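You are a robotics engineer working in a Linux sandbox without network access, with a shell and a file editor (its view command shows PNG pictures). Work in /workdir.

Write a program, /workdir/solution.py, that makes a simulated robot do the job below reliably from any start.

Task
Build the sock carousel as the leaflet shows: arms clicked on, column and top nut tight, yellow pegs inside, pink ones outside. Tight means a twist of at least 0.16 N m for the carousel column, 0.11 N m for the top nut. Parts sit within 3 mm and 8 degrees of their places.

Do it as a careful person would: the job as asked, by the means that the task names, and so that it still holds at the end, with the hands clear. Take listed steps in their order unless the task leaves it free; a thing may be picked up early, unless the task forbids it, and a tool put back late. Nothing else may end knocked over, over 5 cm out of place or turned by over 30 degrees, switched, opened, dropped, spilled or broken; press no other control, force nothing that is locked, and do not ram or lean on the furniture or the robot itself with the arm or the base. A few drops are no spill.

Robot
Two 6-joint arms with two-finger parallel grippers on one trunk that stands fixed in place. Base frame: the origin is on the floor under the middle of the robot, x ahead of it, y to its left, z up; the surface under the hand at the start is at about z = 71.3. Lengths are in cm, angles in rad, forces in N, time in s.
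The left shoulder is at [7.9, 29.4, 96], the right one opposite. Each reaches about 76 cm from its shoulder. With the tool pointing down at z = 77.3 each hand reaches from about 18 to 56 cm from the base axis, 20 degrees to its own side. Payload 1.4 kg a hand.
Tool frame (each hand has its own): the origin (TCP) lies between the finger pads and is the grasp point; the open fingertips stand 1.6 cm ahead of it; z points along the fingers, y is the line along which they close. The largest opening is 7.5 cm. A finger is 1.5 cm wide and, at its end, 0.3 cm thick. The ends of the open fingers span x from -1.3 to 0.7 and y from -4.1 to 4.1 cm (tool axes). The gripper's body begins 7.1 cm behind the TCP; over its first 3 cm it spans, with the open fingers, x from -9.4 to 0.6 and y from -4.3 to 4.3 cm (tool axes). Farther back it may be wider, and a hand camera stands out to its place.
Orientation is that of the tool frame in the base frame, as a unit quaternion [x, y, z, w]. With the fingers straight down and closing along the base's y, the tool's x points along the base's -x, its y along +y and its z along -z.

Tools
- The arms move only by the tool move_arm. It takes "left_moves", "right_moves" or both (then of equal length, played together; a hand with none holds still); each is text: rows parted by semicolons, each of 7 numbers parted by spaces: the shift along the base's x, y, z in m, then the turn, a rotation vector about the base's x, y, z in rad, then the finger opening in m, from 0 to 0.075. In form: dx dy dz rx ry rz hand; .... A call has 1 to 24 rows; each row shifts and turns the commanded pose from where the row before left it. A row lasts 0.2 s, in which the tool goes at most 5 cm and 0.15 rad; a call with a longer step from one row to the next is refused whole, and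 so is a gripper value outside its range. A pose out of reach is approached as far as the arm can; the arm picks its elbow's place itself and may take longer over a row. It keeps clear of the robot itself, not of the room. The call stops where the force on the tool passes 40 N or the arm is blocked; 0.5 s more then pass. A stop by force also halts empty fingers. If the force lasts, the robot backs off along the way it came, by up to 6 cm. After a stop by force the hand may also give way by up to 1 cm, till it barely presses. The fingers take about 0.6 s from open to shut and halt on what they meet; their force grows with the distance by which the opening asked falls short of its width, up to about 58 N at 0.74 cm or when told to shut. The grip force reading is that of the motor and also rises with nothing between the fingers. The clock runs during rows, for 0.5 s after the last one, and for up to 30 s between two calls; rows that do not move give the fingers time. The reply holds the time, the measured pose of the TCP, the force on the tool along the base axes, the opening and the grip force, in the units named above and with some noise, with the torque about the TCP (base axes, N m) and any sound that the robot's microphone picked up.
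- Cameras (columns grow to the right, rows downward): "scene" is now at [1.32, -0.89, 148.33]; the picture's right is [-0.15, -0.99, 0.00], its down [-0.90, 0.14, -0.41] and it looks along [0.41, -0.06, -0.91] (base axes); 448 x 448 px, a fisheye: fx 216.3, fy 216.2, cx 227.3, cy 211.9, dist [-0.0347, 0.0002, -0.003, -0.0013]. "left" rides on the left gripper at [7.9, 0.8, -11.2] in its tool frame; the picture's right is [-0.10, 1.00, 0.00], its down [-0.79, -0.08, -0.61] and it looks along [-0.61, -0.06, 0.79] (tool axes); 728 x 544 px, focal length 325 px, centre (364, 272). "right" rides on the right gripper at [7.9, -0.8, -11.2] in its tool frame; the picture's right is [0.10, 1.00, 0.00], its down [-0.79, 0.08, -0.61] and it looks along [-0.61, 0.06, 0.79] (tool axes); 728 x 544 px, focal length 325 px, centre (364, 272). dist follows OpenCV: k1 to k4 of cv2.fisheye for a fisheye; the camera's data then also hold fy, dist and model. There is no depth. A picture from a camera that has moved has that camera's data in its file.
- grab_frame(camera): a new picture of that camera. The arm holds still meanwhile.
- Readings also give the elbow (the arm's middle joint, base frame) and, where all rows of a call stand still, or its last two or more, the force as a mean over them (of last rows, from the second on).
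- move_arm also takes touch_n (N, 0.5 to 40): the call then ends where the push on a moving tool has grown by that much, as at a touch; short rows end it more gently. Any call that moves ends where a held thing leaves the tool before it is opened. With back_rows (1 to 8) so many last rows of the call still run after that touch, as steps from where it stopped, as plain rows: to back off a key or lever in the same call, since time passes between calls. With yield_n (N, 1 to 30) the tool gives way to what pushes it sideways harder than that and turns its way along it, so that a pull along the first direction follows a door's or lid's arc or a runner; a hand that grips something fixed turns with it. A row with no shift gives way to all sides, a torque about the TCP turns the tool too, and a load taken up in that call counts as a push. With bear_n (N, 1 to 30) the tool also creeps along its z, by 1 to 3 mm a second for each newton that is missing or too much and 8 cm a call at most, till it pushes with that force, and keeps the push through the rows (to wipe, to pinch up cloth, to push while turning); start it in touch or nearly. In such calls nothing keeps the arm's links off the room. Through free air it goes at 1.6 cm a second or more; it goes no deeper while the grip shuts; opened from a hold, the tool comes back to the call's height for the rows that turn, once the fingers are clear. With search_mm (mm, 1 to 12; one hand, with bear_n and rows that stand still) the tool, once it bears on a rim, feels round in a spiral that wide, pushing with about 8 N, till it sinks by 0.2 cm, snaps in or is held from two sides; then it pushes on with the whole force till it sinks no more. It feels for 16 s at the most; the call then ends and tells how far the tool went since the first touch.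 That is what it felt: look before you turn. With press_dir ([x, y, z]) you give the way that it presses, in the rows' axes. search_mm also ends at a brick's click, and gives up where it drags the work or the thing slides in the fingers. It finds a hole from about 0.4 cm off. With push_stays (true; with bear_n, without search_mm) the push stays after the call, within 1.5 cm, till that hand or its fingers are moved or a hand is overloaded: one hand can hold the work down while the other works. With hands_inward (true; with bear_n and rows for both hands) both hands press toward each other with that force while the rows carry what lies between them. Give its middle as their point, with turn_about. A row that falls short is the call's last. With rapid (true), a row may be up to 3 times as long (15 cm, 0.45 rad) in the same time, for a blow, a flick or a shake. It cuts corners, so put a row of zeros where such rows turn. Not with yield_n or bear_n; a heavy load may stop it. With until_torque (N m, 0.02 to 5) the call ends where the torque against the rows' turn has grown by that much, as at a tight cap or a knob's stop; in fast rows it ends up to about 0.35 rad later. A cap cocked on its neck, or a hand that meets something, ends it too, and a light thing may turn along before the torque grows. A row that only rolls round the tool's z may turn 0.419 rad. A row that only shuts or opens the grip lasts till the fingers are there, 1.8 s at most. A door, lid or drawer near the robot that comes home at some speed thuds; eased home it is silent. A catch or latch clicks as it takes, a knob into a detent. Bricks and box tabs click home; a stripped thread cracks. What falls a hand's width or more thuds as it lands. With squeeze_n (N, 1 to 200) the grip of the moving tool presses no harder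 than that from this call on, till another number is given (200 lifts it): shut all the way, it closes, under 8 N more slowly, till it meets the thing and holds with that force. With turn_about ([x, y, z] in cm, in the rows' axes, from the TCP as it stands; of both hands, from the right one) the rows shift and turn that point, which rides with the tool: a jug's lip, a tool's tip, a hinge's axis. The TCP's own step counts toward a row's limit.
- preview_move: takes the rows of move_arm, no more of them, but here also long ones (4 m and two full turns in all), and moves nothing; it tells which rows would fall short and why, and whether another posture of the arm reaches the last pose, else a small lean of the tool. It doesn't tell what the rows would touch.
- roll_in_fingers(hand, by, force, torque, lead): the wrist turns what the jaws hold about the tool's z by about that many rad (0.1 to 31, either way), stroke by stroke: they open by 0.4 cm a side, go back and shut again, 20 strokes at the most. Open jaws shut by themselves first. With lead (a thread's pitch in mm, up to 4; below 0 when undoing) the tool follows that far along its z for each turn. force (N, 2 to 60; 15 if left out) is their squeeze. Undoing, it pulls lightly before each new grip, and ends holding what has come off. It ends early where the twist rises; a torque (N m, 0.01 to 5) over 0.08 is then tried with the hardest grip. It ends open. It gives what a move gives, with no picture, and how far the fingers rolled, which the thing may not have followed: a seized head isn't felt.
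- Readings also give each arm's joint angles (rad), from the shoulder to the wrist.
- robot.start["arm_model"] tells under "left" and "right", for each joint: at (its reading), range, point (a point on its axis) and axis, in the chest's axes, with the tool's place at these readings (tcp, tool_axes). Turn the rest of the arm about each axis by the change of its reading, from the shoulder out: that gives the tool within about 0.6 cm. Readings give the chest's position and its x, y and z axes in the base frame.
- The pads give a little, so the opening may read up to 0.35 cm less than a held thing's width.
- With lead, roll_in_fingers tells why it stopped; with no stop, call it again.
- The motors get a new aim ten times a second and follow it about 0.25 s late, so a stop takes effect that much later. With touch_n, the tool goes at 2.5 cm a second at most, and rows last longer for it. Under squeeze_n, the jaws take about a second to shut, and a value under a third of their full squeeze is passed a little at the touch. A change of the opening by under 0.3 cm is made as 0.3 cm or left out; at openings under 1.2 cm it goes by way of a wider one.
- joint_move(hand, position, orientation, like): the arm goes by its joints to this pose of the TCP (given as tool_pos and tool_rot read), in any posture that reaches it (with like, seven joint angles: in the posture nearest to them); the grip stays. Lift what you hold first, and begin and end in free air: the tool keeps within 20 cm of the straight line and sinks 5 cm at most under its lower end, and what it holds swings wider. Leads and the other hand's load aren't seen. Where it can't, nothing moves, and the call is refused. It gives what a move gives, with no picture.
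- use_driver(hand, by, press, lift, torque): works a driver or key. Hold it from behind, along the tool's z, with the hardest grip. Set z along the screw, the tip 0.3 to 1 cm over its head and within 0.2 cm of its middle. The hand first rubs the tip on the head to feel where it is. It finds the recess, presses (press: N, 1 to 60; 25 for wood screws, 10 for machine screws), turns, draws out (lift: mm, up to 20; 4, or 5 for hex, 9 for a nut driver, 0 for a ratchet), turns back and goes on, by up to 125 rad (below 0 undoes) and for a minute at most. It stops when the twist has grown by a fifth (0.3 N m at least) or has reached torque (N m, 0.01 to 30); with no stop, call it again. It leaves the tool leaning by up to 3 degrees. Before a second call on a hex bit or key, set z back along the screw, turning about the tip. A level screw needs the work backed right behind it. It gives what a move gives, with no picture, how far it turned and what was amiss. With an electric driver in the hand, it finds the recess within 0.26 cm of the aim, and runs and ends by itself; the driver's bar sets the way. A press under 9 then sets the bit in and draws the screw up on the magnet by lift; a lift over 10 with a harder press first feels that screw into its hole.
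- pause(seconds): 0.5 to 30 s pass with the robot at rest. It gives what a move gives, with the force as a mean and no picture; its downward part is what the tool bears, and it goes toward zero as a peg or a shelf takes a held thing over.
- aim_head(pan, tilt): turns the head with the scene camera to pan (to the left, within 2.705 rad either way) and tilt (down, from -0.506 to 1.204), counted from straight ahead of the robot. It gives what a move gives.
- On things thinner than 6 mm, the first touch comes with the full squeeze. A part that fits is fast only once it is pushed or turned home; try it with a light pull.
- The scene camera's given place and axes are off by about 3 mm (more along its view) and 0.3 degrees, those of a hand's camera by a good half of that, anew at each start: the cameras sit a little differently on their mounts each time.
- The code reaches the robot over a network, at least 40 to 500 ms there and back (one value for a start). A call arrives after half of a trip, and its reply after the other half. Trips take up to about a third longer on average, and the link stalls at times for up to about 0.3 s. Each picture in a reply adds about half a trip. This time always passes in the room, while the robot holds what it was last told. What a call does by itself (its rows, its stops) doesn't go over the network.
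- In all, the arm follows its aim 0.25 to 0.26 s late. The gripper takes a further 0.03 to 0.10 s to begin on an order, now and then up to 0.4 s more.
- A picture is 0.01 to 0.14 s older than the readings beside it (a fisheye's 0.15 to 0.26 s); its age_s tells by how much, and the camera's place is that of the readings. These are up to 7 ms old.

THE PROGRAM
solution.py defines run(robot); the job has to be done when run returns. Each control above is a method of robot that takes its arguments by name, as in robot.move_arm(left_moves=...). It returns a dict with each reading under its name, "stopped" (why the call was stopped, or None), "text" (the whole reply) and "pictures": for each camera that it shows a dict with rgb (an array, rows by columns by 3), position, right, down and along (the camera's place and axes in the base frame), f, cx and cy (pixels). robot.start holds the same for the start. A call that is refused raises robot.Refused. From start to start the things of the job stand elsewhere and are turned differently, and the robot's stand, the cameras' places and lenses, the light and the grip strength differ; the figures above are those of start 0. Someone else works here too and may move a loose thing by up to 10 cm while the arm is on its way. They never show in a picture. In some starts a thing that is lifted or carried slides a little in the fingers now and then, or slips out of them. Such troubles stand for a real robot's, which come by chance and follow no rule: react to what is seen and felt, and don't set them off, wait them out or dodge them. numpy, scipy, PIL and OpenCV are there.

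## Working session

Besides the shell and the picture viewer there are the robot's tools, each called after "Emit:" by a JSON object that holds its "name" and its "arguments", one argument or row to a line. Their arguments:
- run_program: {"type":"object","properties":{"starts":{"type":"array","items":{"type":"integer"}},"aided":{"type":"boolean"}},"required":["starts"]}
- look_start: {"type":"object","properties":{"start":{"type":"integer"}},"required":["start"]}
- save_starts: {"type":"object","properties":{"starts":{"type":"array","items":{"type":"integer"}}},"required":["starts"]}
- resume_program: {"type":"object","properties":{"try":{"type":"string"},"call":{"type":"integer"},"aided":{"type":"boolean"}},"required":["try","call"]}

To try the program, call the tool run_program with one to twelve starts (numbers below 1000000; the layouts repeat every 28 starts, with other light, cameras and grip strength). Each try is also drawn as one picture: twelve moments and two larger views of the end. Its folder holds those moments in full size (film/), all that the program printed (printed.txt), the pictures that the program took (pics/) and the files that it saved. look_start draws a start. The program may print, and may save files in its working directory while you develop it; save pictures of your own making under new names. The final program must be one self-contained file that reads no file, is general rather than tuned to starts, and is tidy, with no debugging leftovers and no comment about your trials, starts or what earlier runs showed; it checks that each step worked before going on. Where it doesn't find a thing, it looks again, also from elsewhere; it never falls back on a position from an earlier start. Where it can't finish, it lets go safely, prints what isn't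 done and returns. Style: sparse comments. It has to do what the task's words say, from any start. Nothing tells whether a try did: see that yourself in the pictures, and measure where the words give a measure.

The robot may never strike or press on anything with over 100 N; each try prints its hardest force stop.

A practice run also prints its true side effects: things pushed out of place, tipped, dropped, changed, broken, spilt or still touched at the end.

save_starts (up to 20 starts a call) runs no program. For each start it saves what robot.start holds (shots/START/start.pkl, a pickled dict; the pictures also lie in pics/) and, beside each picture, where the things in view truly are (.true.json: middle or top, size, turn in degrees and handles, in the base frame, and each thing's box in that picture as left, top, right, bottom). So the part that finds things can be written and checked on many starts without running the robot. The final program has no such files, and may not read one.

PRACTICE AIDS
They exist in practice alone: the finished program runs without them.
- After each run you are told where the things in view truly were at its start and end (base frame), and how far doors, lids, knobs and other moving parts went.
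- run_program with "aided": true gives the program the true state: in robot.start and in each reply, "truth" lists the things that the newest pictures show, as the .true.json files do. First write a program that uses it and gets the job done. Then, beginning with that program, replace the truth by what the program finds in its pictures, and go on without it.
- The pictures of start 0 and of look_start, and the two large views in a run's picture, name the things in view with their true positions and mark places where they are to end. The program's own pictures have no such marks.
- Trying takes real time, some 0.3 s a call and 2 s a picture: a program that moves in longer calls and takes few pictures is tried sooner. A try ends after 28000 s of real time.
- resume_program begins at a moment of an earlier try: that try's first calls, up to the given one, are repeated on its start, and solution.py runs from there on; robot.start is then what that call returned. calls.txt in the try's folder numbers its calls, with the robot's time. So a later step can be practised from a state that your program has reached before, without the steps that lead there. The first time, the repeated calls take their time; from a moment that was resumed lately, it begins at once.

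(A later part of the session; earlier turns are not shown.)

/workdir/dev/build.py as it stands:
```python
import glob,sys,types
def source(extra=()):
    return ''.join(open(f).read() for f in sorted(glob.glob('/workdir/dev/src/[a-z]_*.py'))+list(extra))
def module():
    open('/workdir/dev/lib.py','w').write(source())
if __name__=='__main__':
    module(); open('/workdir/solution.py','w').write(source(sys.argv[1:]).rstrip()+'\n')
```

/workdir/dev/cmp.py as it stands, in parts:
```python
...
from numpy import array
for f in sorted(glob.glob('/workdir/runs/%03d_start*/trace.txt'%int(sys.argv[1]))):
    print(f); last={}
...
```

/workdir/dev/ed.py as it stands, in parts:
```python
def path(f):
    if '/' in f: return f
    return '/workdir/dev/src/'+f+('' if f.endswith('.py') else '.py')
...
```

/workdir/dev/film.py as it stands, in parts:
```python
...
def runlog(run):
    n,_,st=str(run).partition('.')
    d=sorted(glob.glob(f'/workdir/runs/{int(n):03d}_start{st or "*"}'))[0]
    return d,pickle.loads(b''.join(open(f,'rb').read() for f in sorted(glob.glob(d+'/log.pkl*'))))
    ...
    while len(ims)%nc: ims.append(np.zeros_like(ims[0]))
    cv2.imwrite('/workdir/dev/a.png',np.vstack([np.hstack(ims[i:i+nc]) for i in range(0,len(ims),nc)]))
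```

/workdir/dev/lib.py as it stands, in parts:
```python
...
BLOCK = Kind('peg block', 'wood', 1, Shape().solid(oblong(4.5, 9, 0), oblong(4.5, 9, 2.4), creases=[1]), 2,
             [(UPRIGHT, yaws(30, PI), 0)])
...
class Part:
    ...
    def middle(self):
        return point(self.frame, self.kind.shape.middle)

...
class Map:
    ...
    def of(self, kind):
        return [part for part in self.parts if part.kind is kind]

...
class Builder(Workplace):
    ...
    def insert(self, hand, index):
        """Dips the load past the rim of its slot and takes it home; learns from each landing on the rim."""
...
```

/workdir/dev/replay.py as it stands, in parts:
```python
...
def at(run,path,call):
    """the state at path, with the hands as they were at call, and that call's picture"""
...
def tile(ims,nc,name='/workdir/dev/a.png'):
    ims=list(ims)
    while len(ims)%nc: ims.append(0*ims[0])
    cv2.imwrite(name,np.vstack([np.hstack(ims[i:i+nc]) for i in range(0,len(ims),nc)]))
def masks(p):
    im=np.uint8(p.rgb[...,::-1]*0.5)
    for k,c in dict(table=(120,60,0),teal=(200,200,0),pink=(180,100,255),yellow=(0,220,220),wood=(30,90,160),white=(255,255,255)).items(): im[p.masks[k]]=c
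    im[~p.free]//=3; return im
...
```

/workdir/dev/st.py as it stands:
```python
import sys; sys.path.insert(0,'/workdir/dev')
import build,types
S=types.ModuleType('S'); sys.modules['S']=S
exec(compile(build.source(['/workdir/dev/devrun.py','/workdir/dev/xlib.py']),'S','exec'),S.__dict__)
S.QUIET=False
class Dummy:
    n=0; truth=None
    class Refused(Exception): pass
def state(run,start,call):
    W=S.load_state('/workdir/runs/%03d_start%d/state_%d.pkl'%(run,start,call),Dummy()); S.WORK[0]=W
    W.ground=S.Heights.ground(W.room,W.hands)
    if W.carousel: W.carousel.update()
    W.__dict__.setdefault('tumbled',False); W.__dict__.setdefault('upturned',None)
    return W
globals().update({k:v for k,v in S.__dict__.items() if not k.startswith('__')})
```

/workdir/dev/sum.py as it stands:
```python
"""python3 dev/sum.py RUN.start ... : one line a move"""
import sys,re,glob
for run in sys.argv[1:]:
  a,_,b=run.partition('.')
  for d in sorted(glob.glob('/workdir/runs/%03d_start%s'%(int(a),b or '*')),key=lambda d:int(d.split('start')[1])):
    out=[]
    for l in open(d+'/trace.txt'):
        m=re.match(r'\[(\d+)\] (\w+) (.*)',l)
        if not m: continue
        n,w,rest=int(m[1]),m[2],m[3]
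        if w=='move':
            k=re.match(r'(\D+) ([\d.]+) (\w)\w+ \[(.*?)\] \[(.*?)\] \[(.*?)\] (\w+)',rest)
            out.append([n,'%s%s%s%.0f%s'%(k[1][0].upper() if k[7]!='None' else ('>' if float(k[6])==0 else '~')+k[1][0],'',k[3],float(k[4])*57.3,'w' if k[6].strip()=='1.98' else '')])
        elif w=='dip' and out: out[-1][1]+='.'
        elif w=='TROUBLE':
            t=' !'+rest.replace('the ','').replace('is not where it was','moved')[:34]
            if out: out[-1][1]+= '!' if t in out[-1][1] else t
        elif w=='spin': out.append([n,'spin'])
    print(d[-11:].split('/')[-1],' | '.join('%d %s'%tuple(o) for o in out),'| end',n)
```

Emit:
{"name": "run_program", "arguments": {
  "starts": [83,63,68,70,75,77],
  "aided": true
}}

```text
start 83: the program ran to its end; ended at 1576 s after 943 calls; force stops 0; side effects: none; picture: runs/065_start83/film.png
truly, at the start (base frame, cm): weighted carousel foot middle [34.2, 18.5, 75.8], turned -54.0 degrees; carousel hub middle [60.9, 0.2, 75.1], turned 139.0 degrees; carousel arm middle [36.4, -14.3, 74.5], turned 132.0 degrees; carousel arm middle [38.2, -2.8, 74.5], turned -44.0 degrees; carousel arm middle [24.1, 4.3, 74.5], turned -79.0 degrees; carousel arm middle [42.4, 5.9, 74.5], turned 53.0 degrees; yellow sock peg middle [44.4, -8.0, 76.6], turned 45.0 degrees; yellow sock peg middle [29.3, 8.0, 76.6], turned 13.0 degrees; yellow sock peg middle [70.7, 0.2, 76.6], turned -176.0 degrees; pink sock peg middle [43.5, -22.4, 76.6], turned 61.0 degrees; pink sock peg middle [65.9, -10.9, 76.6], turned 45.0 degrees; pink sock peg middle [30.5, -4.8, 76.6], turned 82.0 degrees; carousel column middle [49.0, 13.6, 79.9], turned 126.0 degrees; top nut middle [48.5, 1.9, 75.0],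 turned -101.0 degrees; sock middle [42.3, -60.3, 71.8], its own corners (two of the hem, then the upper outer ends) [[60.1, -52.8, 72.2], [39.4, -51.7, 71.5], [26.9, -73.1, 71.6], [34.3, -76.5, 71.7]], the middle of its top edge [46.2, -56.8, 71.5], 100% lying open; crank grip middle [20.5, 33.9, 75.7], turned 135.0 degrees
truly, at the end (base frame, cm): weighted carousel foot middle [34.1, 18.5, 75.8], turned -54.0 degrees; carousel hub middle [34.2, 18.5, 85.8], turned 92.0 degrees; carousel arm middle [28.2, 18.3, 86.4], turned -178.0 degrees; carousel arm middle [40.1, 18.6, 86.4], turned 1.0 degrees; carousel arm middle [34.3, 12.6, 86.4], turned -88.0 degrees; carousel arm middle [33.9, 24.5, 86.4], turned 92.0 degrees; yellow sock peg middle [33.9, 24.5, 85.6], turned -89.0 degrees; yellow sock peg middle [34.3, 12.5, 85.6], turned 91.0 degrees; yellow sock peg middle [40.1, 18.6, 85.6], turned 1.0 degrees; pink sock peg middle [34.4, 8.9, 85.6], turned 91.0 degrees; pink sock peg middle [43.8, 18.7, 85.6], turned 1.0 degrees; carousel column middle [34.1, 18.5, 82.1], turned 124.0 degrees; top nut middle [34.1, 18.5, 88.0], turned -86.0 degrees; winch leaflet middle [21.8, 67.1, 88.7], turned -45.0 degrees; winch plate middle [10.3, 55.5, 77.9], turned -45.0 degrees; spacer sleeve middle [23.3, 49.5, 76.3], turned -45.0 degrees
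Trying again: the pink peg is not where it was

start 63: the program ran to its end; ended at 1902 s after 1203 calls; force stops 0; side effects: none; picture: runs/065_start63/film.png
truly, at the start (base frame, cm): weighted carousel foot middle [36.9, 9.7, 75.8], turned -64.0 degrees; carousel hub middle [59.1, 3.0, 75.1], turned -53.0 degrees; carousel arm middle [36.1, -6.7, 74.5], turned -49.0 degrees; carousel arm middle [33.6, -9.8, 74.5], turned 137.0 degrees; carousel arm middle [44.3, -5.6, 74.5], turned -48.0 degrees; carousel arm middle [50.7, -2.9, 74.5], turned -40.0 degrees; yellow sock peg middle [47.4, -14.7, 76.0], turned 51.0 degrees; yellow sock peg middle [53.1, -24.0, 76.6], turned -145.0 degrees; yellow sock peg middle [62.9, -6.0, 76.6], turned 48.0 degrees; yellow sock peg middle [41.3, -14.1, 76.6], turned -18.0 degrees; pink sock peg middle [56.7, 9.3, 76.6], turned -54.0 degrees; pink sock peg middle [64.1, -24.3, 76.6], turned 108.0 degrees; pink sock peg middle [48.1, -25.2, 76.6], turned -1.0 degrees; pink sock peg middle [18.8, 6.9, 76.6], turned -45.0 degrees; carousel column middle [50.2, 15.6, 75.6], turned 94.0 degrees; top nut middle [72.0, -8.5, 75.0], turned 165.0 degrees
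truly, at the end (base frame, cm): weighted carousel foot middle [36.9, 9.8, 75.8], turned -65.0 degrees; carousel hub middle [36.9, 9.7, 85.8], turned 11.0 degrees; carousel arm middle [42.8, 10.8, 86.4], turned 10.0 degrees; carousel arm middle [31.1, 8.6, 86.4], turned -169.0 degrees; carousel arm middle [38.0, 3.9, 86.4], turned -80.0 degrees; carousel arm middle [35.8, 15.6, 86.4], turned 101.0 degrees; yellow sock peg middle [42.8, 10.8, 85.6], turned -173.0 degrees; yellow sock peg middle [35.8, 15.6, 85.6], turned -77.0 degrees; yellow sock peg middle [31.1, 8.6, 85.6], turned 12.0 degrees; yellow sock peg middle [38.0, 3.9, 85.6], turned 99.0 degrees; pink sock peg middle [27.5, 7.9, 85.6], turned 12.0 degrees; pink sock peg middle [35.1, 19.2, 85.6], turned -80.0 degrees; pink sock peg middle [38.6, 0.3, 85.6], turned 100.0 degrees; pink sock peg middle [46.5, 11.4, 85.6], turned 10.0 degrees; carousel column middle [36.9, 9.8, 82.1], turned 102.0 degrees; top nut middle [36.9, 9.8, 88.0], turned -173.0 degrees
Trying again: the arm does not come in line
Trying again: there is nothing to turn
Trying again: the yellow peg is not where it was

start 68: the program ran to its end; ended at 1814 s after 1015 calls; force stops 0; side effects: none; picture: runs/065_start68/film.png
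truly, at the start (base frame, cm): weighted carousel foot middle [31.2, 19.4, 75.8], turned -52.0 degrees; carousel hub middle [56.7, 4.2, 75.1], turned -25.0 degrees; carousel arm middle [34.8, -3.0, 74.5], turned -32.0 degrees; carousel arm middle [61.6, -22.4, 74.5], turned 156.0 degrees; carousel arm middle [40.6, 2.2, 74.5], turned -38.0 degrees; carousel arm middle [46.5, 2.2, 74.5], turned -44.0 degrees; yellow sock peg middle [61.5, -11.7, 76.6], turned -99.0 degrees; yellow sock peg middle [48.9, -5.6, 76.6], turned -93.0 degrees; yellow sock peg middle [71.9, 3.7, 76.6], turned -62.0 degrees; yellow sock peg middle [44.1, -5.0, 76.6], turned -125.0 degrees; pink sock peg middle [22.8, 4.0, 76.6], turned 27.0 degrees; pink sock peg middle [48.6, 8.4, 76.6], turned -110.0 degrees; pink sock peg middle [45.9, 13.8, 76.6], turned 20.0 degrees; pink sock peg middle [24.9, 8.7, 76.6], turned -132.0 degrees; carousel column middle [51.1, 12.7, 79.9], turned 133.0 degrees; top nut middle [64.4, -2.6, 75.0], turned 66.0 degrees
truly, at the end (base frame, cm): weighted carousel foot middle [31.2, 19.3, 75.8], turned -53.0 degrees; carousel hub middle [31.2, 19.3, 85.8], turned 33.0 degrees; carousel arm middle [34.6, 14.3, 86.4], turned -55.0 degrees; carousel arm middle [26.2, 16.1, 86.4], turned -148.0 degrees; carousel arm middle [36.2, 22.6, 86.4], turned 33.0 degrees; carousel arm middle [28.0, 24.3, 86.4], turned 122.0 degrees; yellow sock peg middle [36.2, 22.6, 85.6], turned -148.0 degrees; yellow sock peg middle [28.0, 24.3, 85.6], turned -58.0 degrees; pink sock peg middle [39.3, 24.6, 85.6], turned 33.0 degrees; pink sock peg middle [26.0, 27.4, 85.6], turned -59.0 degrees; top nut middle [31.2, 19.3, 88.0], turned 98.0 degrees; winch leaflet middle [21.8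, 67.1, 88.7], turned -45.0 degrees; thumb nut middle [18.7, 44.9, 74.7], turned 135.0 degrees; spacer sleeve middle [23.3, 49.5, 76.3], turned -45.0 degrees; winch plate middle [10.3, 55.5, 77.9], turned -45.0 degrees; thumb nut middle [22.8, 40.8, 74.7], turned 135.0 degrees

start 70: the program ran to its end; ended at 1632 s after 874 calls; force stops 0; side effects: none; picture: runs/065_start70/film.png
truly, at the start (base frame, cm): weighted carousel foot middle [46.6, 6.4, 75.8], turned -81.0 degrees; carousel hub middle [58.1, -21.3, 75.1], turned 166.0 degrees; carousel arm middle [35.7, -16.8, 74.5], turned -92.0 degrees; carousel arm middle [40.9, -15.4, 74.5], turned -99.0 degrees; carousel arm middle [45.4, -17.0, 74.5], turned -86.0 degrees; carousel arm middle [49.7, -16.5, 74.5], turned -82.0 degrees; yellow sock peg middle [55.5, -46.3, 76.6], turned 5.0 degrees; yellow sock peg middle [41.2, -42.5, 76.6], turned 136.0 degrees; yellow sock peg middle [33.1, -7.9, 76.6], turned -19.0 degrees; yellow sock peg middle [31.7, -16.7, 76.6], turned 178.0 degrees; pink sock peg middle [54.5, -29.5, 76.6], turned 105.0 degrees; pink sock peg middle [64.4, -42.4, 76.6], turned 50.0 degrees; pink sock peg middle [32.3, -1.7, 76.6], turned 60.0 degrees; pink sock peg middle [39.8, -7.3, 76.6], turned -169.0 degrees; carousel column middle [55.4, -7.4, 75.6], turned 8.0 degrees; top nut middle [73.6, -38.1, 75.0], turned 130.0 degrees
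truly, at the end (base frame, cm): weighted carousel foot middle [46.6, 6.5, 75.8], turned -82.0 degrees; carousel arm middle [45.0, 12.2, 86.4], turned 106.0 degrees; carousel arm middle [48.2, 0.7, 86.4], turned -76.0 degrees; carousel arm middle [52.4, 8.0, 86.4], turned 15.0 degrees; carousel arm middle [40.9, 5.0, 86.4], turned -166.0 degrees; yellow sock peg middle [45.0, 12.2, 85.6], turned -74.0 degrees; yellow sock peg middle [52.4, 8.0, 85.8], turned 13.0 degrees; pink sock peg middle [44.0, 15.7, 85.6], turned -74.0 degrees; pink sock peg middle [56.0, 8.9, 85.6], turned 14.0 degrees; top nut middle [46.6, 6.5, 88.0], turned 137.0 degrees; sock middle [2.3, -57.5, 71.8], its own corners (two of the hem, then the upper outer ends) [[20.1, -64.8, 72.2], [6.3, -49.5, 71.5], [-17.6, -55.7, 71.6], [-14.8, -63.3, 71.7]], the middle of its top edge [7.5, -57.9, 71.5], 100% lying open; peg block middle [42.5, -29.5, 75.2], turned -90.0 degrees; winch bridge middle [48.5, 47.0, 74.4], turned -90.0 degrees
Trying again: the arm is not where it was

start 75: the program ran to its end; ended at 1418 s after 916 calls; force stops 0; side effects: none; picture: runs/065_start75/film.png
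truly, at the start (base frame, cm): weighted carousel foot middle [37.2, 22.4, 75.8], turned -28.0 degrees; carousel hub middle [59.9, 6.8, 75.1], turned -40.0 degrees; carousel arm middle [40.7, -6.7, 74.5], turned -58.0 degrees; carousel arm middle [43.4, 0.7, 74.5], turned -47.0 degrees; carousel arm middle [51.8, 16.2, 74.5], turned -46.0 degrees; carousel arm middle [46.7, 4.9, 74.5], turned 140.0 degrees; yellow sock peg middle [65.7, 3.1, 76.6], turned -159.0 degrees; yellow sock peg middle [64.8, -18.7, 76.6], turned -14.0 degrees; yellow sock peg middle [67.5, -4.8, 76.6], turned -127.0 degrees; yellow sock peg middle [45.3, -17.2, 76.6], turned -170.0 degrees; pink sock peg middle [62.4, -15.1, 76.6], turned -146.0 degrees; pink sock peg middle [45.6, 12.2, 76.6], turned 6.0 degrees; pink sock peg middle [54.7, -19.0, 76.6], turned 97.0 degrees; pink sock peg middle [49.3, -4.4, 76.6], turned 142.0 degrees; carousel column middle [33.1, 3.1, 75.6], turned -113.0 degrees; top nut middle [73.6, -2.3, 75.0], turned -66.0 degrees
truly, at the end (base frame, cm): weighted carousel foot middle [37.2, 22.4, 75.8], turned -28.0 degrees; carousel arm middle [40.0, 27.7, 86.4], turned 62.0 degrees; carousel arm middle [31.9, 25.2, 86.4], turned 151.0 degrees; carousel arm middle [42.5, 19.7, 86.4], turned -26.0 degrees; carousel arm middle [34.5, 17.1, 86.4], turned -117.0 degrees; yellow sock peg middle [31.9, 25.2, 85.6], turned -28.0 degrees; yellow sock peg middle [39.9, 27.7, 85.6], turned -118.0 degrees; pink sock peg middle [41.7, 31.0, 85.6], turned 62.0 degrees; pink sock peg middle [28.7, 27.0, 85.6], turned -29.0 degrees; carousel column middle [37.2, 22.4, 82.1], turned -161.0 degrees; top nut middle [37.2, 22.4, 88.0], turned -22.0 degrees; winch bridge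 middle [4.6, 49.9, 74.4], turned -45.0 degrees; thumb nut middle [22.3, 48.4, 74.7], turned 135.0 degrees; winch plate middle [13.8, 59.0, 77.9], turned -45.0 degrees; spacer sleeve middle [26.9, 53.0, 76.3], turned -45.0 degrees; crank grip middle [24.0, 37.5, 75.7], turned 135.0 degrees
Trying again: the yellow peg is not where it was

start 77: the program ran to its end; ended at 1691 s after 1043 calls; force stops 0; side effects: none; picture: runs/065_start77/film.png
truly, at the start (base frame, cm): weighted carousel foot middle [38.0, 16.8, 75.8], turned -156.0 degrees; carousel hub middle [60.1, -0.2, 75.1], turned -29.0 degrees; carousel arm middle [33.5, -1.9, 74.5], turned 31.0 degrees; carousel arm middle [41.2, -6.4, 74.5], turned 133.0 degrees; carousel arm middle [45.8, -2.4, 74.5], turned -42.0 degrees; carousel arm middle [49.7, -0.9, 74.5], turned -43.0 degrees; yellow sock peg middle [54.3, 9.3, 76.6], turned -135.0 degrees; yellow sock peg middle [68.4, -12.5, 76.6], turned -97.0 degrees; yellow sock peg middle [35.7, -7.9, 76.6], turned -100.0 degrees; yellow sock peg middle [38.1, -15.3, 76.6], turned 51.0 degrees; pink sock peg middle [58.3, -26.2, 76.6], turned 13.0 degrees; pink sock peg middle [36.3, -12.3, 76.6], turned -142.0 degrees; pink sock peg middle [72.8, -15.8, 76.6], turned -104.0 degrees; pink sock peg middle [25.9, 5.8, 76.6], turned -135.0 degrees; carousel column middle [50.8, 5.7, 75.6], turned 131.0 degrees; top nut middle [66.8, -6.1, 75.0], turned 140.0 degrees
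truly, at the end (base frame, cm): weighted carousel foot middle [38.0, 16.8, 75.8], turned -156.0 degrees; carousel hub middle [38.0, 16.8, 85.8], turned -6.0 degrees; carousel arm middle [37.4, 10.9, 86.4], turned -96.0 degrees; carousel arm middle [38.8, 22.8, 86.4], turned 82.0 degrees; carousel arm middle [43.9, 16.1, 86.4], turned -7.0 degrees; carousel arm middle [32.1, 17.5, 86.4], turned 174.0 degrees; yellow sock peg middle [44.0, 16.1, 85.7], turned 174.0 degrees; yellow sock peg middle [38.8, 22.7, 85.6], turned -98.0 degrees; yellow sock peg middle [32.1, 17.5, 85.6], turned -6.0 degrees; yellow sock peg middle [37.4, 10.9, 85.6], turned 83.0 degrees; pink sock peg middle [37.0, 7.2, 85.6], turned 85.0 degrees; pink sock peg middle [28.4, 17.9, 85.6], turned 173.0 degrees; pink sock peg middle [47.6, 15.7, 85.6], turned -9.0 degrees; pink sock peg middle [39.3, 26.4, 85.6], turned -96.0 degrees; carousel column middle [38.0, 16.8, 82.1], turned -120.0 degrees; top nut middle [38.0, 16.8, 88.0], turned -150.0 degrees
Trying again: the hub is not where it was
Trying again: the nut is not where it was
Trying again: the nut is not where it was
Trying again: the nut is not where it was
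Trying again: the nut is not where it was
Trying again: the nut is not where it was
Trying again: the nut is not where it was
Trying again: the pink peg is not where it was
Trying again: the pink peg is not where it was
```

```bash
cd /workdir; python3 dev/sum.py 65; grep -h -A7 "LEFT PROUD" runs/065_start70/trace.txt | cut -c1-200 | head -30; grep -c Traceback runs/065_*/trace.txt; grep "unseen [1-9]" runs/065_*/trace.txt
```

```text
065_start63 42 ~ar30 | 61 ~pr-30 | 82 ~pl25w | 104 ~cl90 | 124 Cl68... | 249 Hr40. | 286 Ar30.. | 327 Al20...... | 447 Al20.. | 498 Al0 !arm does not come in line  | 549 Ar10..... | 635 >nr52 | 644 Nr52. !there is nothing to turn  | 773 Yr20. | 802 Yr40. | 853 Yl50 !yellow peg moved  | 855 spin | 862 Yr40. | 894 Yr40w. | 934 Pr20. | 966 Pl20.. | 1022 Pr50. | 1111 ~pl25w | 1135 ~pr-27w | 1159 Pl30. | end 1202
065_start68 65 ~pr10 | 88 Cl30. | 182 Hl30. | 223 Al20. | 249 Al20. | 279 Al10. | 309 spin | 316 Ar40. | 354 Nr40. | 469 Yr30. | 514 Yl30. | 567 Yr50.. | 634 >yr65 | 645 >yr65 | 652 >yr65 | 660 ~yr52w | 681 >yr15 | 688 ~yr0w | 707 ~yr25w | 726 ~yr42w | 749 ~yr25w | 770 ~yr25w | 789 ~yl52w | 811 Yl10. | 849 Pl20. | 876 Pl10. | 912 Pl10. | 967 Pl0. | end 1014
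065_start70 44 ~cr102 | 67 Cr60.. | 180 Hr30. | 216 Ar20. | 242 spin | 253 Ar30. | 284 spin | 295 Ar20 !arm moved  | 300 Ar30. | 338 spin | 350 Al30. | 383 Nr52..... | 539 Yl20. | 568 Yr30. | 623 Yl20. | 650 spin | 658 Yr20. | 692 Pr20. | 721 spin | 730 Pr20. | 766 spin | 775 Pr20. | 821 spin | 830 Pr50. | end 873
065_start75 43 ~al30 | 66 ~pl10 | 85 ~al30 | 105 Cl68.. | 209 Hl40. | 243 Al20. | 269 Al10. | 307 Al20. | 336 Al10. | 365 ~yr50 | 389 >nr57 | 398 >nr52 | 407 Nr46... | 545 Yl20. | 574 Yr40. | 628 Yl50 !yellow peg moved  | 630 spin | 637 Yr30. | 686 Yl50. | 717 Pl10. | 752 Pl30. | 795 Pr30. | 846 spin | 857 Pr30. | end 915
065_start77 45 ~ar30 | 66 ~cl-50 | 92 Cl30. | 200 Hl40 !hub moved  | 202 Hl30. | 238 Al10. | 265 Al20. | 299 Al10. | 321 Al20. | 345 Nr52 !nut moved  | 354 Nr52 !nut moved  | 361 Nr52 !nut moved  | 374 Nr52 !nut moved  | 380 Nr52 !nut moved  | 384 Nr52 !nut moved  | 397 Nr46...... | 565 Yl10. | 594 Yl30. | 653 Yr30. | 686 spin | 696 Yr50w. | 752 Pr20.. | 800 Pl10.. | 872 spin | 879 Pr20. | 933 Pr60w !pink peg moved  | 935 Pr60w !pink peg moved  | 937 Pr50w.... | end 1041
065_start83 48 ~yr10 | 68 Cl30. | 166 Hl40. | 201 Al10. | 239 Al10....... | 361 Al20. | 392 Ar30. | 432 Nl20. | 541 Yr30. | 571 spin | 581 Yr30. | 626 Yr50. | 658 ~yl66 | 684 Yl20. | 716 Pl10... | 807 Pr20. | 845 spin | 852 Pr20. | 882 Pr50w !pink peg moved  | 884 spin | 894 Pr50. | end 941
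[590] LEFT PROUD 2.03 [([45.8, 0.5, 87.5], -98.0, 1, 84.8)]
[590] seated [-1.9 -1.7  1.6] [([45.8, 0.5, 87.5], -98.0, 1, 84.8)]
   [594] met 0.84/120 0.81/323 dz -0.12 spun [ 0.06 -0.05  0.09] [-0.1 -0.6 -8.2] [(172.0, 0)] 
[594]    arm 0.89 79.00 [-0.01  0.01 -0.02 -0.    0.01  0.  ]
[594] inspect yellow peg 3 2.02 met 0.98 40.72 colour 0.94 0.80
   [600] met 0.87/22 0.64/157 dz 0.01 spun [0.03 0.02 0.  ] [-0.3 -0.4 -8.2] [(172.0, 0)] 
[600]    arm 0.77 79.00 [ 0.    0.05  0.06  0.   -0.    0.  ]
[600] inspect yellow peg 3 1.98 met 0.98 42.69 colour 0.99 0.84
--
[798] LEFT PROUD 0.46 [([37.5, 3.2, 85.7], -162.0, 2, 83.0)]
[798] seated [-1.2 -0.1  1.5] [([37.5, 3.2, 85.7], -162.0, 2, 83.0)]
   [802] met 0.82/135 0.64/280 dz 0.08 spun [ 0.   -0.04 -0.01] [ 0.2 -0.1 18.6] [(-161.0, 0)] 
[802]    arm 0.96 51.00 [-0.02 -0.01  0.03  0.   -0.   -0.  ]
[802] inspect pink peg 2 0.37 met 0.70 38.64 colour 0.93 0.72
   [806] met 0.91/186 0.56/261 dz 0.23 spun [-0.04  0.01  0.02] [ 0.3 -0.2 18.8] [(-161.0, 0)] 
[806]    arm 0.89 42.00 [ 0.01  0.    0.01 -0.   -0.   -0.  ]
[806] inspect pink peg 2 0.31 met 0.89 43.34 colour 0.97 0.79
runs/065_start63/trace.txt:0
runs/065_start68/trace.txt:0
runs/065_start70/trace.txt:0
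runs/065_start75/trace.txt:0
runs/065_start77/trace.txt:0
runs/065_start83/trace.txt:0
runs/065_start63/trace.txt:[1111] unseen 1
```

```bash
cd /workdir && cat > dev/endpegs.py <<'E'
"""python3 dev/endpegs.py RUN : last true heights of the pegs on the carousel"""
import sys,glob,numpy as np; sys.path.insert(0,'/workdir/dev')
from film import runlog
for d in sorted(glob.glob('/workdir/runs/%03d_start*'%int(sys.argv[1]))):
    s=d.split('start')[1]; L=runlog(sys.argv[1]+'.'+s)[1]['log']; got=[]
    for e in L[::-1][:60]:
        for t in (e.get('r') or {}).get('truth') or []:
            if 'sock peg' in t['name'] and t['centre'][2]>84 and len(got)<8 and all(np.hypot(*np.subtract(t['centre'],g[1])[:2])>2.5 for g in got): got.append((t['name'][0],t['centre'],t['tilt']))
    print(s,[(a,b[2],c) for a,b,c in sorted(got)])
E
python3 dev/endpegs.py 65
```

```text
63 [('p', 85.6, 1), ('p', 85.6, 0), ('p', 85.6, 0), ('p', 85.6, 1), ('y', 85.6, 0), ('y', 85.6, 3), ('y', 85.6, 0), ('y', 85.6, 2)]
68 [('p', 85.6, 1), ('p', 85.6, 0), ('p', 85.6, 1), ('p', 85.6, 1), ('y', 85.6, 1), ('y', 85.6, 0), ('y', 85.6, 2), ('y', 85.6, 1)]
70 [('p', 85.6, 1), ('p', 85.6, 1), ('p', 85.6, 1), ('p', 85.6, 1), ('y', 85.6, 1), ('y', 85.6, 0), ('y', 85.6, 1), ('y', 85.8, 1)]
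75 [('p', 85.6, 2), ('p', 85.6, 0), ('p', 85.6, 1), ('p', 85.6, 3), ('y', 85.6, 1), ('y', 85.6, 0), ('y', 85.6, 1), ('y', 85.6, 0)]
77 [('p', 85.6, 1), ('p', 85.6, 1), ('p', 85.6, 3), ('p', 85.6, 5), ('y', 85.6, 0), ('y', 85.6, 1), ('y', 85.6, 2), ('y', 85.7, 4)]
83 [('p', 85.6, 0), ('p', 85.6, 1), ('p', 85.6, 0), ('p', 85.6, 2), ('y', 85.6, 0), ('y', 85.6, 2), ('y', 85.6, 1), ('y', 85.6, 0)]
```

```bash
cd /workdir && awk -F'[][]' '$2>=1022 && $2<=1112' runs/065_start63/trace.txt | grep -v -E "^   \[|   arm |   held|   miss" | cut -c1-170 | head -60; echo; awk -F'[][]' '$2>=345 && $2<=402' runs/065_start77/trace.txt | cut -c1-200 | head -50
```

```text
[1022] inspect pink peg 1 0.06 met 0.73 46.81 colour 0.96 0.52
[1022] unseen 0
[1022] move pink peg 5.01 right [0.87] [1.93] [1.38] 0 [ 63.6  -23.99  76.66]
[1026] confirm pink peg 0.86 57.60 0.99 1.00 [-0.04 -0.04  0.07  0.   -0.    0.  ] [-0.03  0.03  0.02]
[1029] confirm pink peg 0.82 72.75 0.98 1.00 [-0.02  0.27 -0.02  0.    0.   -0.  ] [ 0.03 -0.04 -0.02]
[1031] pick miss [-0.13 -0.09 -0.19 -0.    0.   -0.  ]
[1053] dip 0.76 [-3.2 -2.7  1.8] [([36.8, 15.7, 85.5], -87.0, 2, 82.9), ([36.7, 19.3, 89.0], -88.0, 1, 86.3)]
[1054] sunk 0.37 [ 0.   -0.04  0.02] [-0.01 -0.21 -0.37]
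[1059] LEFT PROUD 1.39 [([36.8, 19.5, 86.7], -88.0, 1, 84.0)]
[1059] seated [ 0.  -0.4  3. ] [([36.8, 19.5, 86.7], -88.0, 1, 84.0)]
[1063] inspect pink peg 0 1.37 met 0.76 46.83 colour 0.92 0.73
[1068] inspect pink peg 0 1.40 met 0.94 54.25 colour 0.97 0.77
[1074] press 6 0.52 [-1.4  1.1 12.1] [([36.5, 19.4, 86.2], -88.0, 1, 83.5)] [([36.9, 9.8, 82.1], 102.0, 0, 76.2)]
[1075] press 6 -0.21 [-1.3 -0.4 11.3] [([36.5, 19.4, 85.5], -89.0, 1, 82.8)] [([36.9, 9.8, 82.1], 102.0, 0, 76.2)]
[1076] press 6 -0.39 [ 0.1  1.4 15.8] [([36.5, 19.4, 85.3], -89.0, 1, 82.7)] [([36.9, 9.8, 82.1], 102.0, 0, 76.2)]
[1084] inspect pink peg 0 1.05 met 0.47 29.20 colour 0.87 0.70
[1086] inspect pink peg 0 0.03 met 0.31 43.39 colour 0.42 0.58
[1097] press 6 0.89 [-0.7 -0.2  4.2] [([35.9, 19.4, 85.4], -85.0, 0, 82.7)] [([36.9, 9.8, 82.1], 102.0, 0, 76.2)]
[1098] press 9 0.49 [ 0.6  2.1 19.4] [([35.8, 19.4, 85.2], -85.0, 1, 82.6)] [([36.9, 9.8, 82.1], 102.0, 0, 76.2)]
[1099] press 9 0.34 [ 0.   1.3 21.8] [([35.8, 19.3, 85.2], -85.0, 2, 82.5)] [([36.9, 9.8, 82.1], 102.0, 0, 76.2)]
[1100] press 12 0.18 [-0.7  1.5 24.8] [([35.8, 19.3, 85.2], -85.0, 3, 82.5)] [([36.9, 9.8, 82.1], 102.0, 0, 76.2)]
[1106] inspect pink peg 0 2.60 met 0.35 70.84 colour 0.35 0.90
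[1111] inspect pink peg 0 0.95 met 0.25 54.69 colour 0.73 0.84
[1111] unseen 1
[1111] move pink peg 18.39 left [0.44] [0.1] [1.98] None [35.97 28.03 74.61]

   [345] met 0.87/72 0.92/499 dz 0.02 spun [-0.09 -0.03  0.02] [-0.6 -0.1 -1.6] [(-2.0, 0)] 
[345] inspect arm 2 -0.01 met 0.98 135.00 colour 0.99 0.84
[345] unseen 0
[345] move nut 1.58 right [0.91] [0.41] [2.85] 0 [66.94 -5.97 75.  ]
[350] confirm nut 0.64 82.88 0.63 1.00 [-0.06 -0.15 -0.02 -0.    0.   -0.04] [ 0.09  0.   -0.02]
[352] confirm nut 0.36 86.08 0.33 1.00 [ 0.06  0.11  0.    0.   -0.   -0.03] [-0. -0.  0.]
[352] TROUBLE the nut is not where it was 
[354] move nut 1.91 right [0.91] [0.41] [2.85] 0 [66.94 -5.97 75.  ]
[356] confirm nut 0.64 81.89 0.50 1.00 [-0.01 -0.   -0.01 -0.   -0.    0.01] [ 0.03  0.   -0.01]
[359] confirm nut 0.50 86.11 0.40 1.00 [-0.18  0.1  -0.02  0.   -0.   -0.05] [ 0.12  0.01 -0.02]
[359] TROUBLE the nut is not where it was 
[361] move nut 2.05 right [0.91] [0.41] [2.85] 0 [66.95 -5.97 75.  ]
[363] confirm nut 0.62 81.89 0.53 1.00 [ 0.18 -0.03 -0.11 -0.   -0.   -0.03] [ 0.45  0.03 -0.11]
[366] confirm nut 0.47 86.09 0.35 1.00 [-0.03  0.09 -0.04  0.   -0.   -0.04] [ 0.21  0.01 -0.04]
[366] TROUBLE the nut is not where it was 
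[374] search nut 1 1
[374] move nut 2.70 right [0.91] [0.41] [2.85] 0 [66.97 -6.04 75.  ]
[376] confirm nut 0.68 84.91 0.58 1.00 [-0.03  0.14 -0.12 -0.   -0.   -0.04] [ 0.45  0.03 -0.12]
[378] confirm nut 0.55 86.09 0.31 1.00 [ 0.08 -0.13  0.   -0.   -0.    0.  ] [-0.03 -0.    0.  ]
[378] TROUBLE the nut is not where it was 
[380] move nut 2.75 right [0.91] [0.41] [2.85] 0 [66.97 -6.04 75.  ]
[382] confirm nut 0.46 82.89 0.48 1.00 [ 0.11  0.04 -0.05 -0.    0.   -0.04] [ 0.2   0.01 -0.05]
[382] TROUBLE the nut is not where it was 
[384] move nut 2.72 right [0.91] [0.41] [2.85] 0 [66.97 -6.04 75.  ]
[386] confirm nut 0.67 84.91 0.59 1.00 [ 0.02  0.03 -0.1  -0.   -0.    0.01] [ 0.38  0.02 -0.1 ]
[388] confirm nut 0.46 86.08 0.31 1.00 [ 0.22 -0.   -0.14  0.   -0.   -0.06] [ 0.73  0.05 -0.14]
[388] TROUBLE the nut is not where it was 
[397] search nut 1 1
[397] move nut 5.81 right [0.8] [0.32] [2.85] 0 [66.97 -6.09 75.  ]
[399] confirm nut 0.78 83.91 0.88 1.00 [-0.04  0.02 -0.06  0.   -0.    0.03] [ 0.14  0.01 -0.06]
[401] confirm nut 0.68 86.09 0.69 1.00 [ 0.11  0.03 -0.03 -0.   -0.    0.01] [ 0.12  0.01 -0.03]
[402] pick miss [ 0.    0.03 -0.04 -0.    0.   -0.  ]
```

```bash
cd /workdir && grep -E "inspect yellow|seated|move yellow" runs/065_start70/trace.txt | awk -F'[][]' '$2>=539' | cut -c1-150; grep press runs/065_start70/trace.txt | awk -F'[][]' '$2>=539 && $2<700' | cut -c1-150
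```

```text
[539] move yellow peg 1.58 left [0.35] [0.1] [1.38] 2 [32.44 -7.81 76.65]
[564] seated [ 1.  -1.6  3.4] [([40.8, 7.3, 85.5], -8.0, 2, 82.8)]
[568] inspect yellow peg 2 -0.04 met 0.97 28.71 colour 0.99 0.38
[568] move yellow peg 1.85 right [0.52] [0.44] [1.38] 3 [ 40.5  -42.45  76.65]
[590] seated [-1.9 -1.7  1.6] [([45.8, 0.5, 87.5], -98.0, 1, 84.8)]
[594] inspect yellow peg 3 2.02 met 0.98 40.72 colour 0.94 0.80
[600] inspect yellow peg 3 1.98 met 0.98 42.69 colour 0.99 0.84
[623] inspect yellow peg 3 0.00 met 0.97 28.33 colour 0.99 0.38
[623] move yellow peg 2.50 left [0.35] [0.1] [1.38] 1 [ 31.   -16.66  76.65]
[646] seated [-2.5  0.1  3. ] [([47.2, 12.4, 85.5], 85.0, 2, 82.8)]
[650] inspect yellow peg 1 -0.02 met 0.97 28.58 colour 0.99 0.38
[658] move yellow peg 1.57 right [0.35] [0.1] [1.38] 0 [ 54.68 -46.31  76.65]
[688] seated [-3.  -1.2  2.1] [([43.4, 1.5, 85.5], 57.0, 2, 82.8)]
[692] inspect yellow peg 0 -0.01 met 0.97 28.76 colour 0.99 0.38
[717] seated [-0.8 -0.4  3.6] [([41.4, -1.6, 85.4], 57.0, 2, 82.7)]
[762] seated [-1.2 -0.3  4. ] [([37.8, 2.7, 85.4], -158.0, 2, 82.7)]
[798] seated [-1.2 -0.1  1.5] [([37.5, 3.2, 85.7], -162.0, 2, 83.0)]
[860] seated [-2.1 -0.2  4.1] [([37.3, 4.1, 85.4], 14.0, 1, 82.8)]
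[866] inspect yellow peg 2 0.05 met 0.65 30.58 colour 0.89 0.54
[866] inspect yellow peg 3 0.21 met 0.96 23.83 colour 0.91 0.58
[866] inspect yellow peg 1 0.01 met 0.96 29.72 colour 0.94 0.53
[866] inspect yellow peg 0 1.22 met 0.37 27.05 colour 0.74 0.78
[868] inspect yellow peg 3 0.03 met 0.57 26.68 colour 0.98 0.38
[868] inspect yellow peg 0 0.02 met 0.37 45.82 colour 0.51 0.56
[873] inspect yellow peg 0 0.06 met 0.70 35.77 colour 0.97 0.53
[560] press 6 2.12 [ 3.2 -1.8  5.5] [([40.7, 7.3, 87.6], -8.0, 1, 84.9)] [([46.6, 6.5, 82.1], -176.0, 0, 76.2)]
[561] press 6 0.38 [-0.6 -0.1  6.1] [([40.7, 7.3, 85.9], -8.0, 1, 83.2)] [([46.6, 6.5, 82.1], -176.0, 0, 76.2)]
[562] press 6 -0.17 [-1.2  0.9 14.7] [([40.8, 7.3, 85.4], -8.0, 2, 82.8)] [([46.6, 6.5, 82.1], -176.0, 0, 76.2)]
[563] press 6 -0.25 [-0.3  0.6 17.6] [([40.8, 7.3, 85.4], -8.0, 2, 82.7)] [([46.6, 6.5, 82.1], -176.0, 0, 76.2)]
[612] press 6 1.08 [ 2.2 -1.6 12.3] [([46.0, 0.6, 86.9], -98.0, 0, 84.2)] [([46.6, 6.4, 82.1], -176.0, 0, 76.2)]
[613] press 6 0.47 [-0.7 -0.5 11.8] [([46.0, 0.6, 86.3], -98.0, 0, 83.7)] [([46.6, 6.4, 82.1], -176.0, 0, 76.2)]
[614] press 6 -0.07 [-0.9 -1.8 12.7] [([46.0, 0.6, 85.8], -98.0, 0, 83.1)] [([46.6, 6.4, 82.1], -176.0, 0, 76.2)]
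[615] press 6 -0.14 [-1.4 -2.3 12.4] [([46.0, 0.6, 85.7], -98.0, 0, 83.1)] [([46.6, 6.4, 82.1], -176.0, 0, 76.2)]
[642] press 6 2.24 [ 5.3 -1.4  6.3] [([47.2, 12.4, 87.7], 85.0, 2, 85.0)] [([46.6, 6.5, 82.1], -176.0, 0, 76.2)]
[643] press 6 0.93 [ 4.7 -1.4  7. ] [([47.2, 12.4, 86.4], 85.0, 2, 83.7)] [([46.6, 6.5, 82.1], -176.0, 0, 76.2)]
[644] press 6 -0.01 [ 4.8 -1.3  8.1] [([47.1, 12.4, 85.5], 85.0, 2, 82.8)] [([46.6, 6.5, 82.1], -176.0, 0, 76.2)]
[645] press 6 -0.22 [ 2.3  0.1 14.6] [([47.1, 12.4, 85.4], 85.0, 2, 82.8)] [([46.6, 6.5, 82.1], -176.0, 0, 76.2)]
[682] press 6 3.44 [ 3.1  2.2 10.2] [([43.3, 1.4, 88.9], 57.0, 1, 86.3)] [([46.6, 6.5, 82.1], -176.0, 0, 76.2)]
[683] press 9 2.31 [-1.4 -0.5 11.6] [([43.4, 1.4, 87.9], 57.0, 1, 85.2)] [([46.6, 6.5, 82.1], -176.0, 0, 76.2)]
[684] press 9 1.25 [-1.3 -0.7 12.3] [([43.4, 1.5, 86.8], 57.0, 1, 84.1)] [([46.6, 6.5, 82.1], -176.0, 0, 76.2)]
[685] press 9 0.15 [-1.  -0.8 12.1] [([43.4, 1.5, 85.7], 57.0, 1, 83.1)] [([46.6, 6.5, 82.1], -176.0, 0, 76.2)]
[686] press 9 -0.17 [-0.1 -0.9 18.6] [([43.4, 1.5, 85.4], 57.0, 1, 82.8)] [([46.6, 6.4, 82.1], -176.0, 0, 76.2)]
[687] press 9 -0.30 [ 0.3 -1.1 17.6] [([43.4, 1.5, 85.4], 57.0, 2, 82.8)] [([46.6, 6.5, 82.1], -176.0, 0, 76.2)]
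```

```bash
cd /workdir && cat > /tmp/t.py <<'E'
from replay import *
ims=[]
for run,st,c in (('65.77',345,350),('65.77',345,352),('65.63',1022,1084),('65.63',1022,1106)):
    W,h,p=at(run,st,c); ims+=[cv2.resize(np.uint8(p.rgb[...,::-1].clip(0,255)),None,fx=.65,fy=.65),cv2.resize(masks(p),None,fx=.65,fy=.65)]
tile(ims,4)
E
dev/py /tmp/t.py >/dev/null; grep -n "class Picture" -A45 dev/src/c_vision.py
```

```text
32:class Picture:
33-    """A pinhole picture with its colour masks. clear lies outside the outlines of all its covers; free also has what
34-    shows in front of them by its other colour; props is where a known part is seen."""
35-
36-    def __init__(self, rgb, camera, focal, centre, grey):
37-        self.rgb, self.camera, self.focal, self.centre = rgb.astype(np.float32), camera, focal, np.array(centre)
38-        self.size = np.array(rgb.shape[1::-1])
39-        smooth = cv2.GaussianBlur(self.rgb, (0, 0), 0.8) * (grey.mean() / grey) + 3
40-        red, blue = np.log(smooth[..., 0] / smooth[..., 1]), np.log(smooth[..., 2] / smooth[..., 1])
41-        light = smooth.mean(2)
42-        table = (red < -0.1) & (red > -0.33) & (blue > 0.03)
43-        self.light = np.median(light[table]) if table.mean() > 0.02 else 2 * grey.mean()
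44-        self.masks = {'table': table, 'teal': red < -0.42, 'pink': (red > 0.17) & (blue > 0.02),
45-                      'yellow': (blue < -0.3) & (blue + 2.2 * red < -0.2),
46-                      'wood': (red > 0.12) & (blue < -0.18) & (blue + 2.2 * red > -0.2),
47-                      'white': (np.abs(red) < 0.085) & (np.abs(blue) < 0.09) & (light > 0.8 * self.light)}
48-        self.free = self.clear = np.ones(table.shape, bool)
49-        self.props = ~self.free
50-        self.covers, self.view, self.gamma = [], None, 2.7
51-
52-    @property
53-    def eye(self):
54-        return self.camera[:3, 3]
55-
56-    def project(self, points):
57-        local = (points - self.eye) @ self.camera[:3, :3]
58-        return local[..., :2] / np.maximum(local[..., 2:], 0.5) * self.focal + self.centre
59-
60-    def index(self, points):
61-        pixels = np.round(self.project(points)).astype(int).clip(0, self.size - 1)
62-        return pixels[..., 1], pixels[..., 0]
63-
64-    def depth(self, points):
65-        return (points - self.eye) @ self.camera[:3, 2]
66-
67-    def cast(self, pixel, height):
68-        ray = self.camera[:3, :3] @ np.r_[(pixel - self.centre) / self.focal, 1]
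69-        return self.eye + ray * (height - self.eye[2]) / min(ray[2], -1e-3)
70-
71-    def shows(self, points, skip=None):
72-        pixels = self.project(points)
73-        shown = ((pixels >= 4) & (pixels < self.size - 4)).all(-1) & (self.depth(points) > 2)
74-        doubtful = np.flatnonzero(shown)[~self.clear[tuple(pixels[shown].astype(int).T[::-1])]]
75-        for shape, frame, margin in self.covers:
76-            if len(doubtful) and shape is not skip:
77-                back = inverse(frame)
```

View /workdir/dev/a.png

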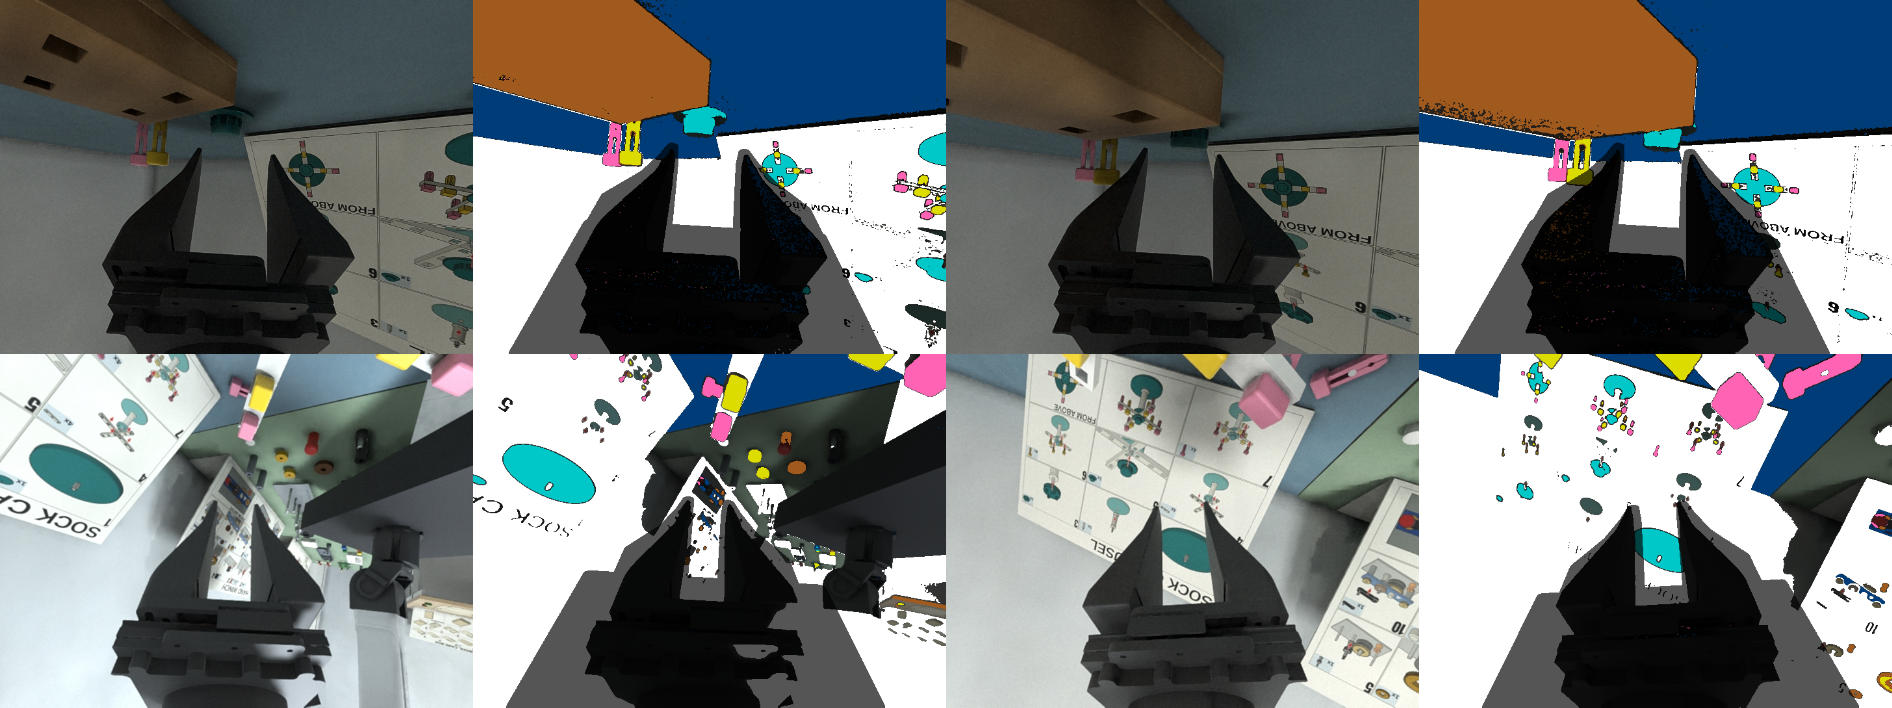

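```bash
cd /workdir && cat > /tmp/t.py <<'E'
from st import *
import glob,re
from film import runlog
for s in (63,68,70,75,77,83):
    cs=sorted(int(re.findall(r'(\d+)\.pkl',f)[0]) for f in glob.glob('runs/065_start%d/state_*.pkl'%s))
    L=runlog('65.%d'%s)[1]['log']
    T=[t['centre'] for e in L for t in (e.get('r') or {}).get('truth') or [] if 'peg block' in t['name']]
    print(s,T[0],T[-1],[(c,[(p.middle[:2].round().tolist(),round(float(p.merit),2)) for p in state(65,s,c).map.of(BLOCK)]) for c in cs[::3]])
E
dev/py /tmp/t.py
```

```text
63 [54.4, -15.6, 75.2] [54.4, -15.5, 75.2] [(42, [([54.0, -15.0], 0.92)]), (104, [([54.0, -15.0], 0.92)]), (249, [([54.0, -15.0], 0.92)]), (447, [([54.0, -15.0], 0.92)]), (644, [([54.0, -15.0], 0.92)]), (773, [([54.0, -15.0], 0.92)]), (894, [([54.0, -15.0], 0.92)]), (1022, [([54.0, -15.0], 0.92)]), (1159, [([54.0, -15.0], 0.92)])]
68 [50.9, -12.0, 75.2] [51.0, -12.1, 75.2] [(57, [([51.0, -12.0], 0.89)]), (182, [([51.0, -12.0], 0.89)]), (279, [([51.0, -12.0], 0.89)]), (384, [([51.0, -12.0], 0.89)]), (567, [([51.0, -12.0], 0.89)]), (652, [([51.0, -12.0], 0.89)]), (688, [([51.0, -12.0], 0.89)]), (749, [([51.0, -12.0], 0.95)]), (811, [([51.0, -12.0], 0.95)]), (912, [([51.0, -12.0], 0.95)])]
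70 [42.5, -29.5, 75.2] [42.5, -29.5, 75.2] [(44, [([42.0, -30.0], 0.84)]), (180, [([42.0, -29.0], 0.84)]), (284, [([42.0, -29.0], 0.84)]), (453, [([42.0, -29.0], 0.84)]), (623, [([42.0, -29.0], 0.84)]), (721, [([42.0, -29.0], 0.84)]), (864, [([42.0, -29.0], 0.84)])]
75 [54.4, -8.5, 75.2] [54.4, -8.5, 75.2] [(43, [([54.0, -8.0], 0.74)]), (105, [([54.0, -8.0], 0.85)]), (243, [([54.0, -8.0], 0.85)]), (336, [([54.0, -8.0], 0.85)]), (398, [([54.0, -8.0], 0.85)]), (545, [([54.0, -8.0], 0.85)]), (686, [([54.0, -8.0], 0.85)]), (795, [([54.0, -8.0], 0.91)])]
77 [54.4, -15.6, 75.2] [54.4, -15.6, 75.2] [(45, [([55.0, -15.0], 0.98)]), (133, [([55.0, -15.0], 0.98)]), (265, [([55.0, -15.0], 0.98)]), (345, [([55.0, -15.0], 0.98)]), (594, [([55.0, -16.0], 0.98)]), (752, [([55.0, -16.0], 0.98)]), (933, [([55.0, -16.0], 0.98)])]
83 [50.9, -12.0, 75.2] [50.9, -12.0, 75.2] [(48, [([52.0, -12.0], 0.85)]), (166, [([52.0, -12.0], 0.85)]), (361, [([52.0, -12.0], 0.85)]), (461, [([52.0, -12.0], 0.85)]), (626, [([51.0, -12.0], 0.85)]), (716, [([53.0, -10.0], 0.69)]), (882, [([53.0, -10.0], 0.69)])]
```

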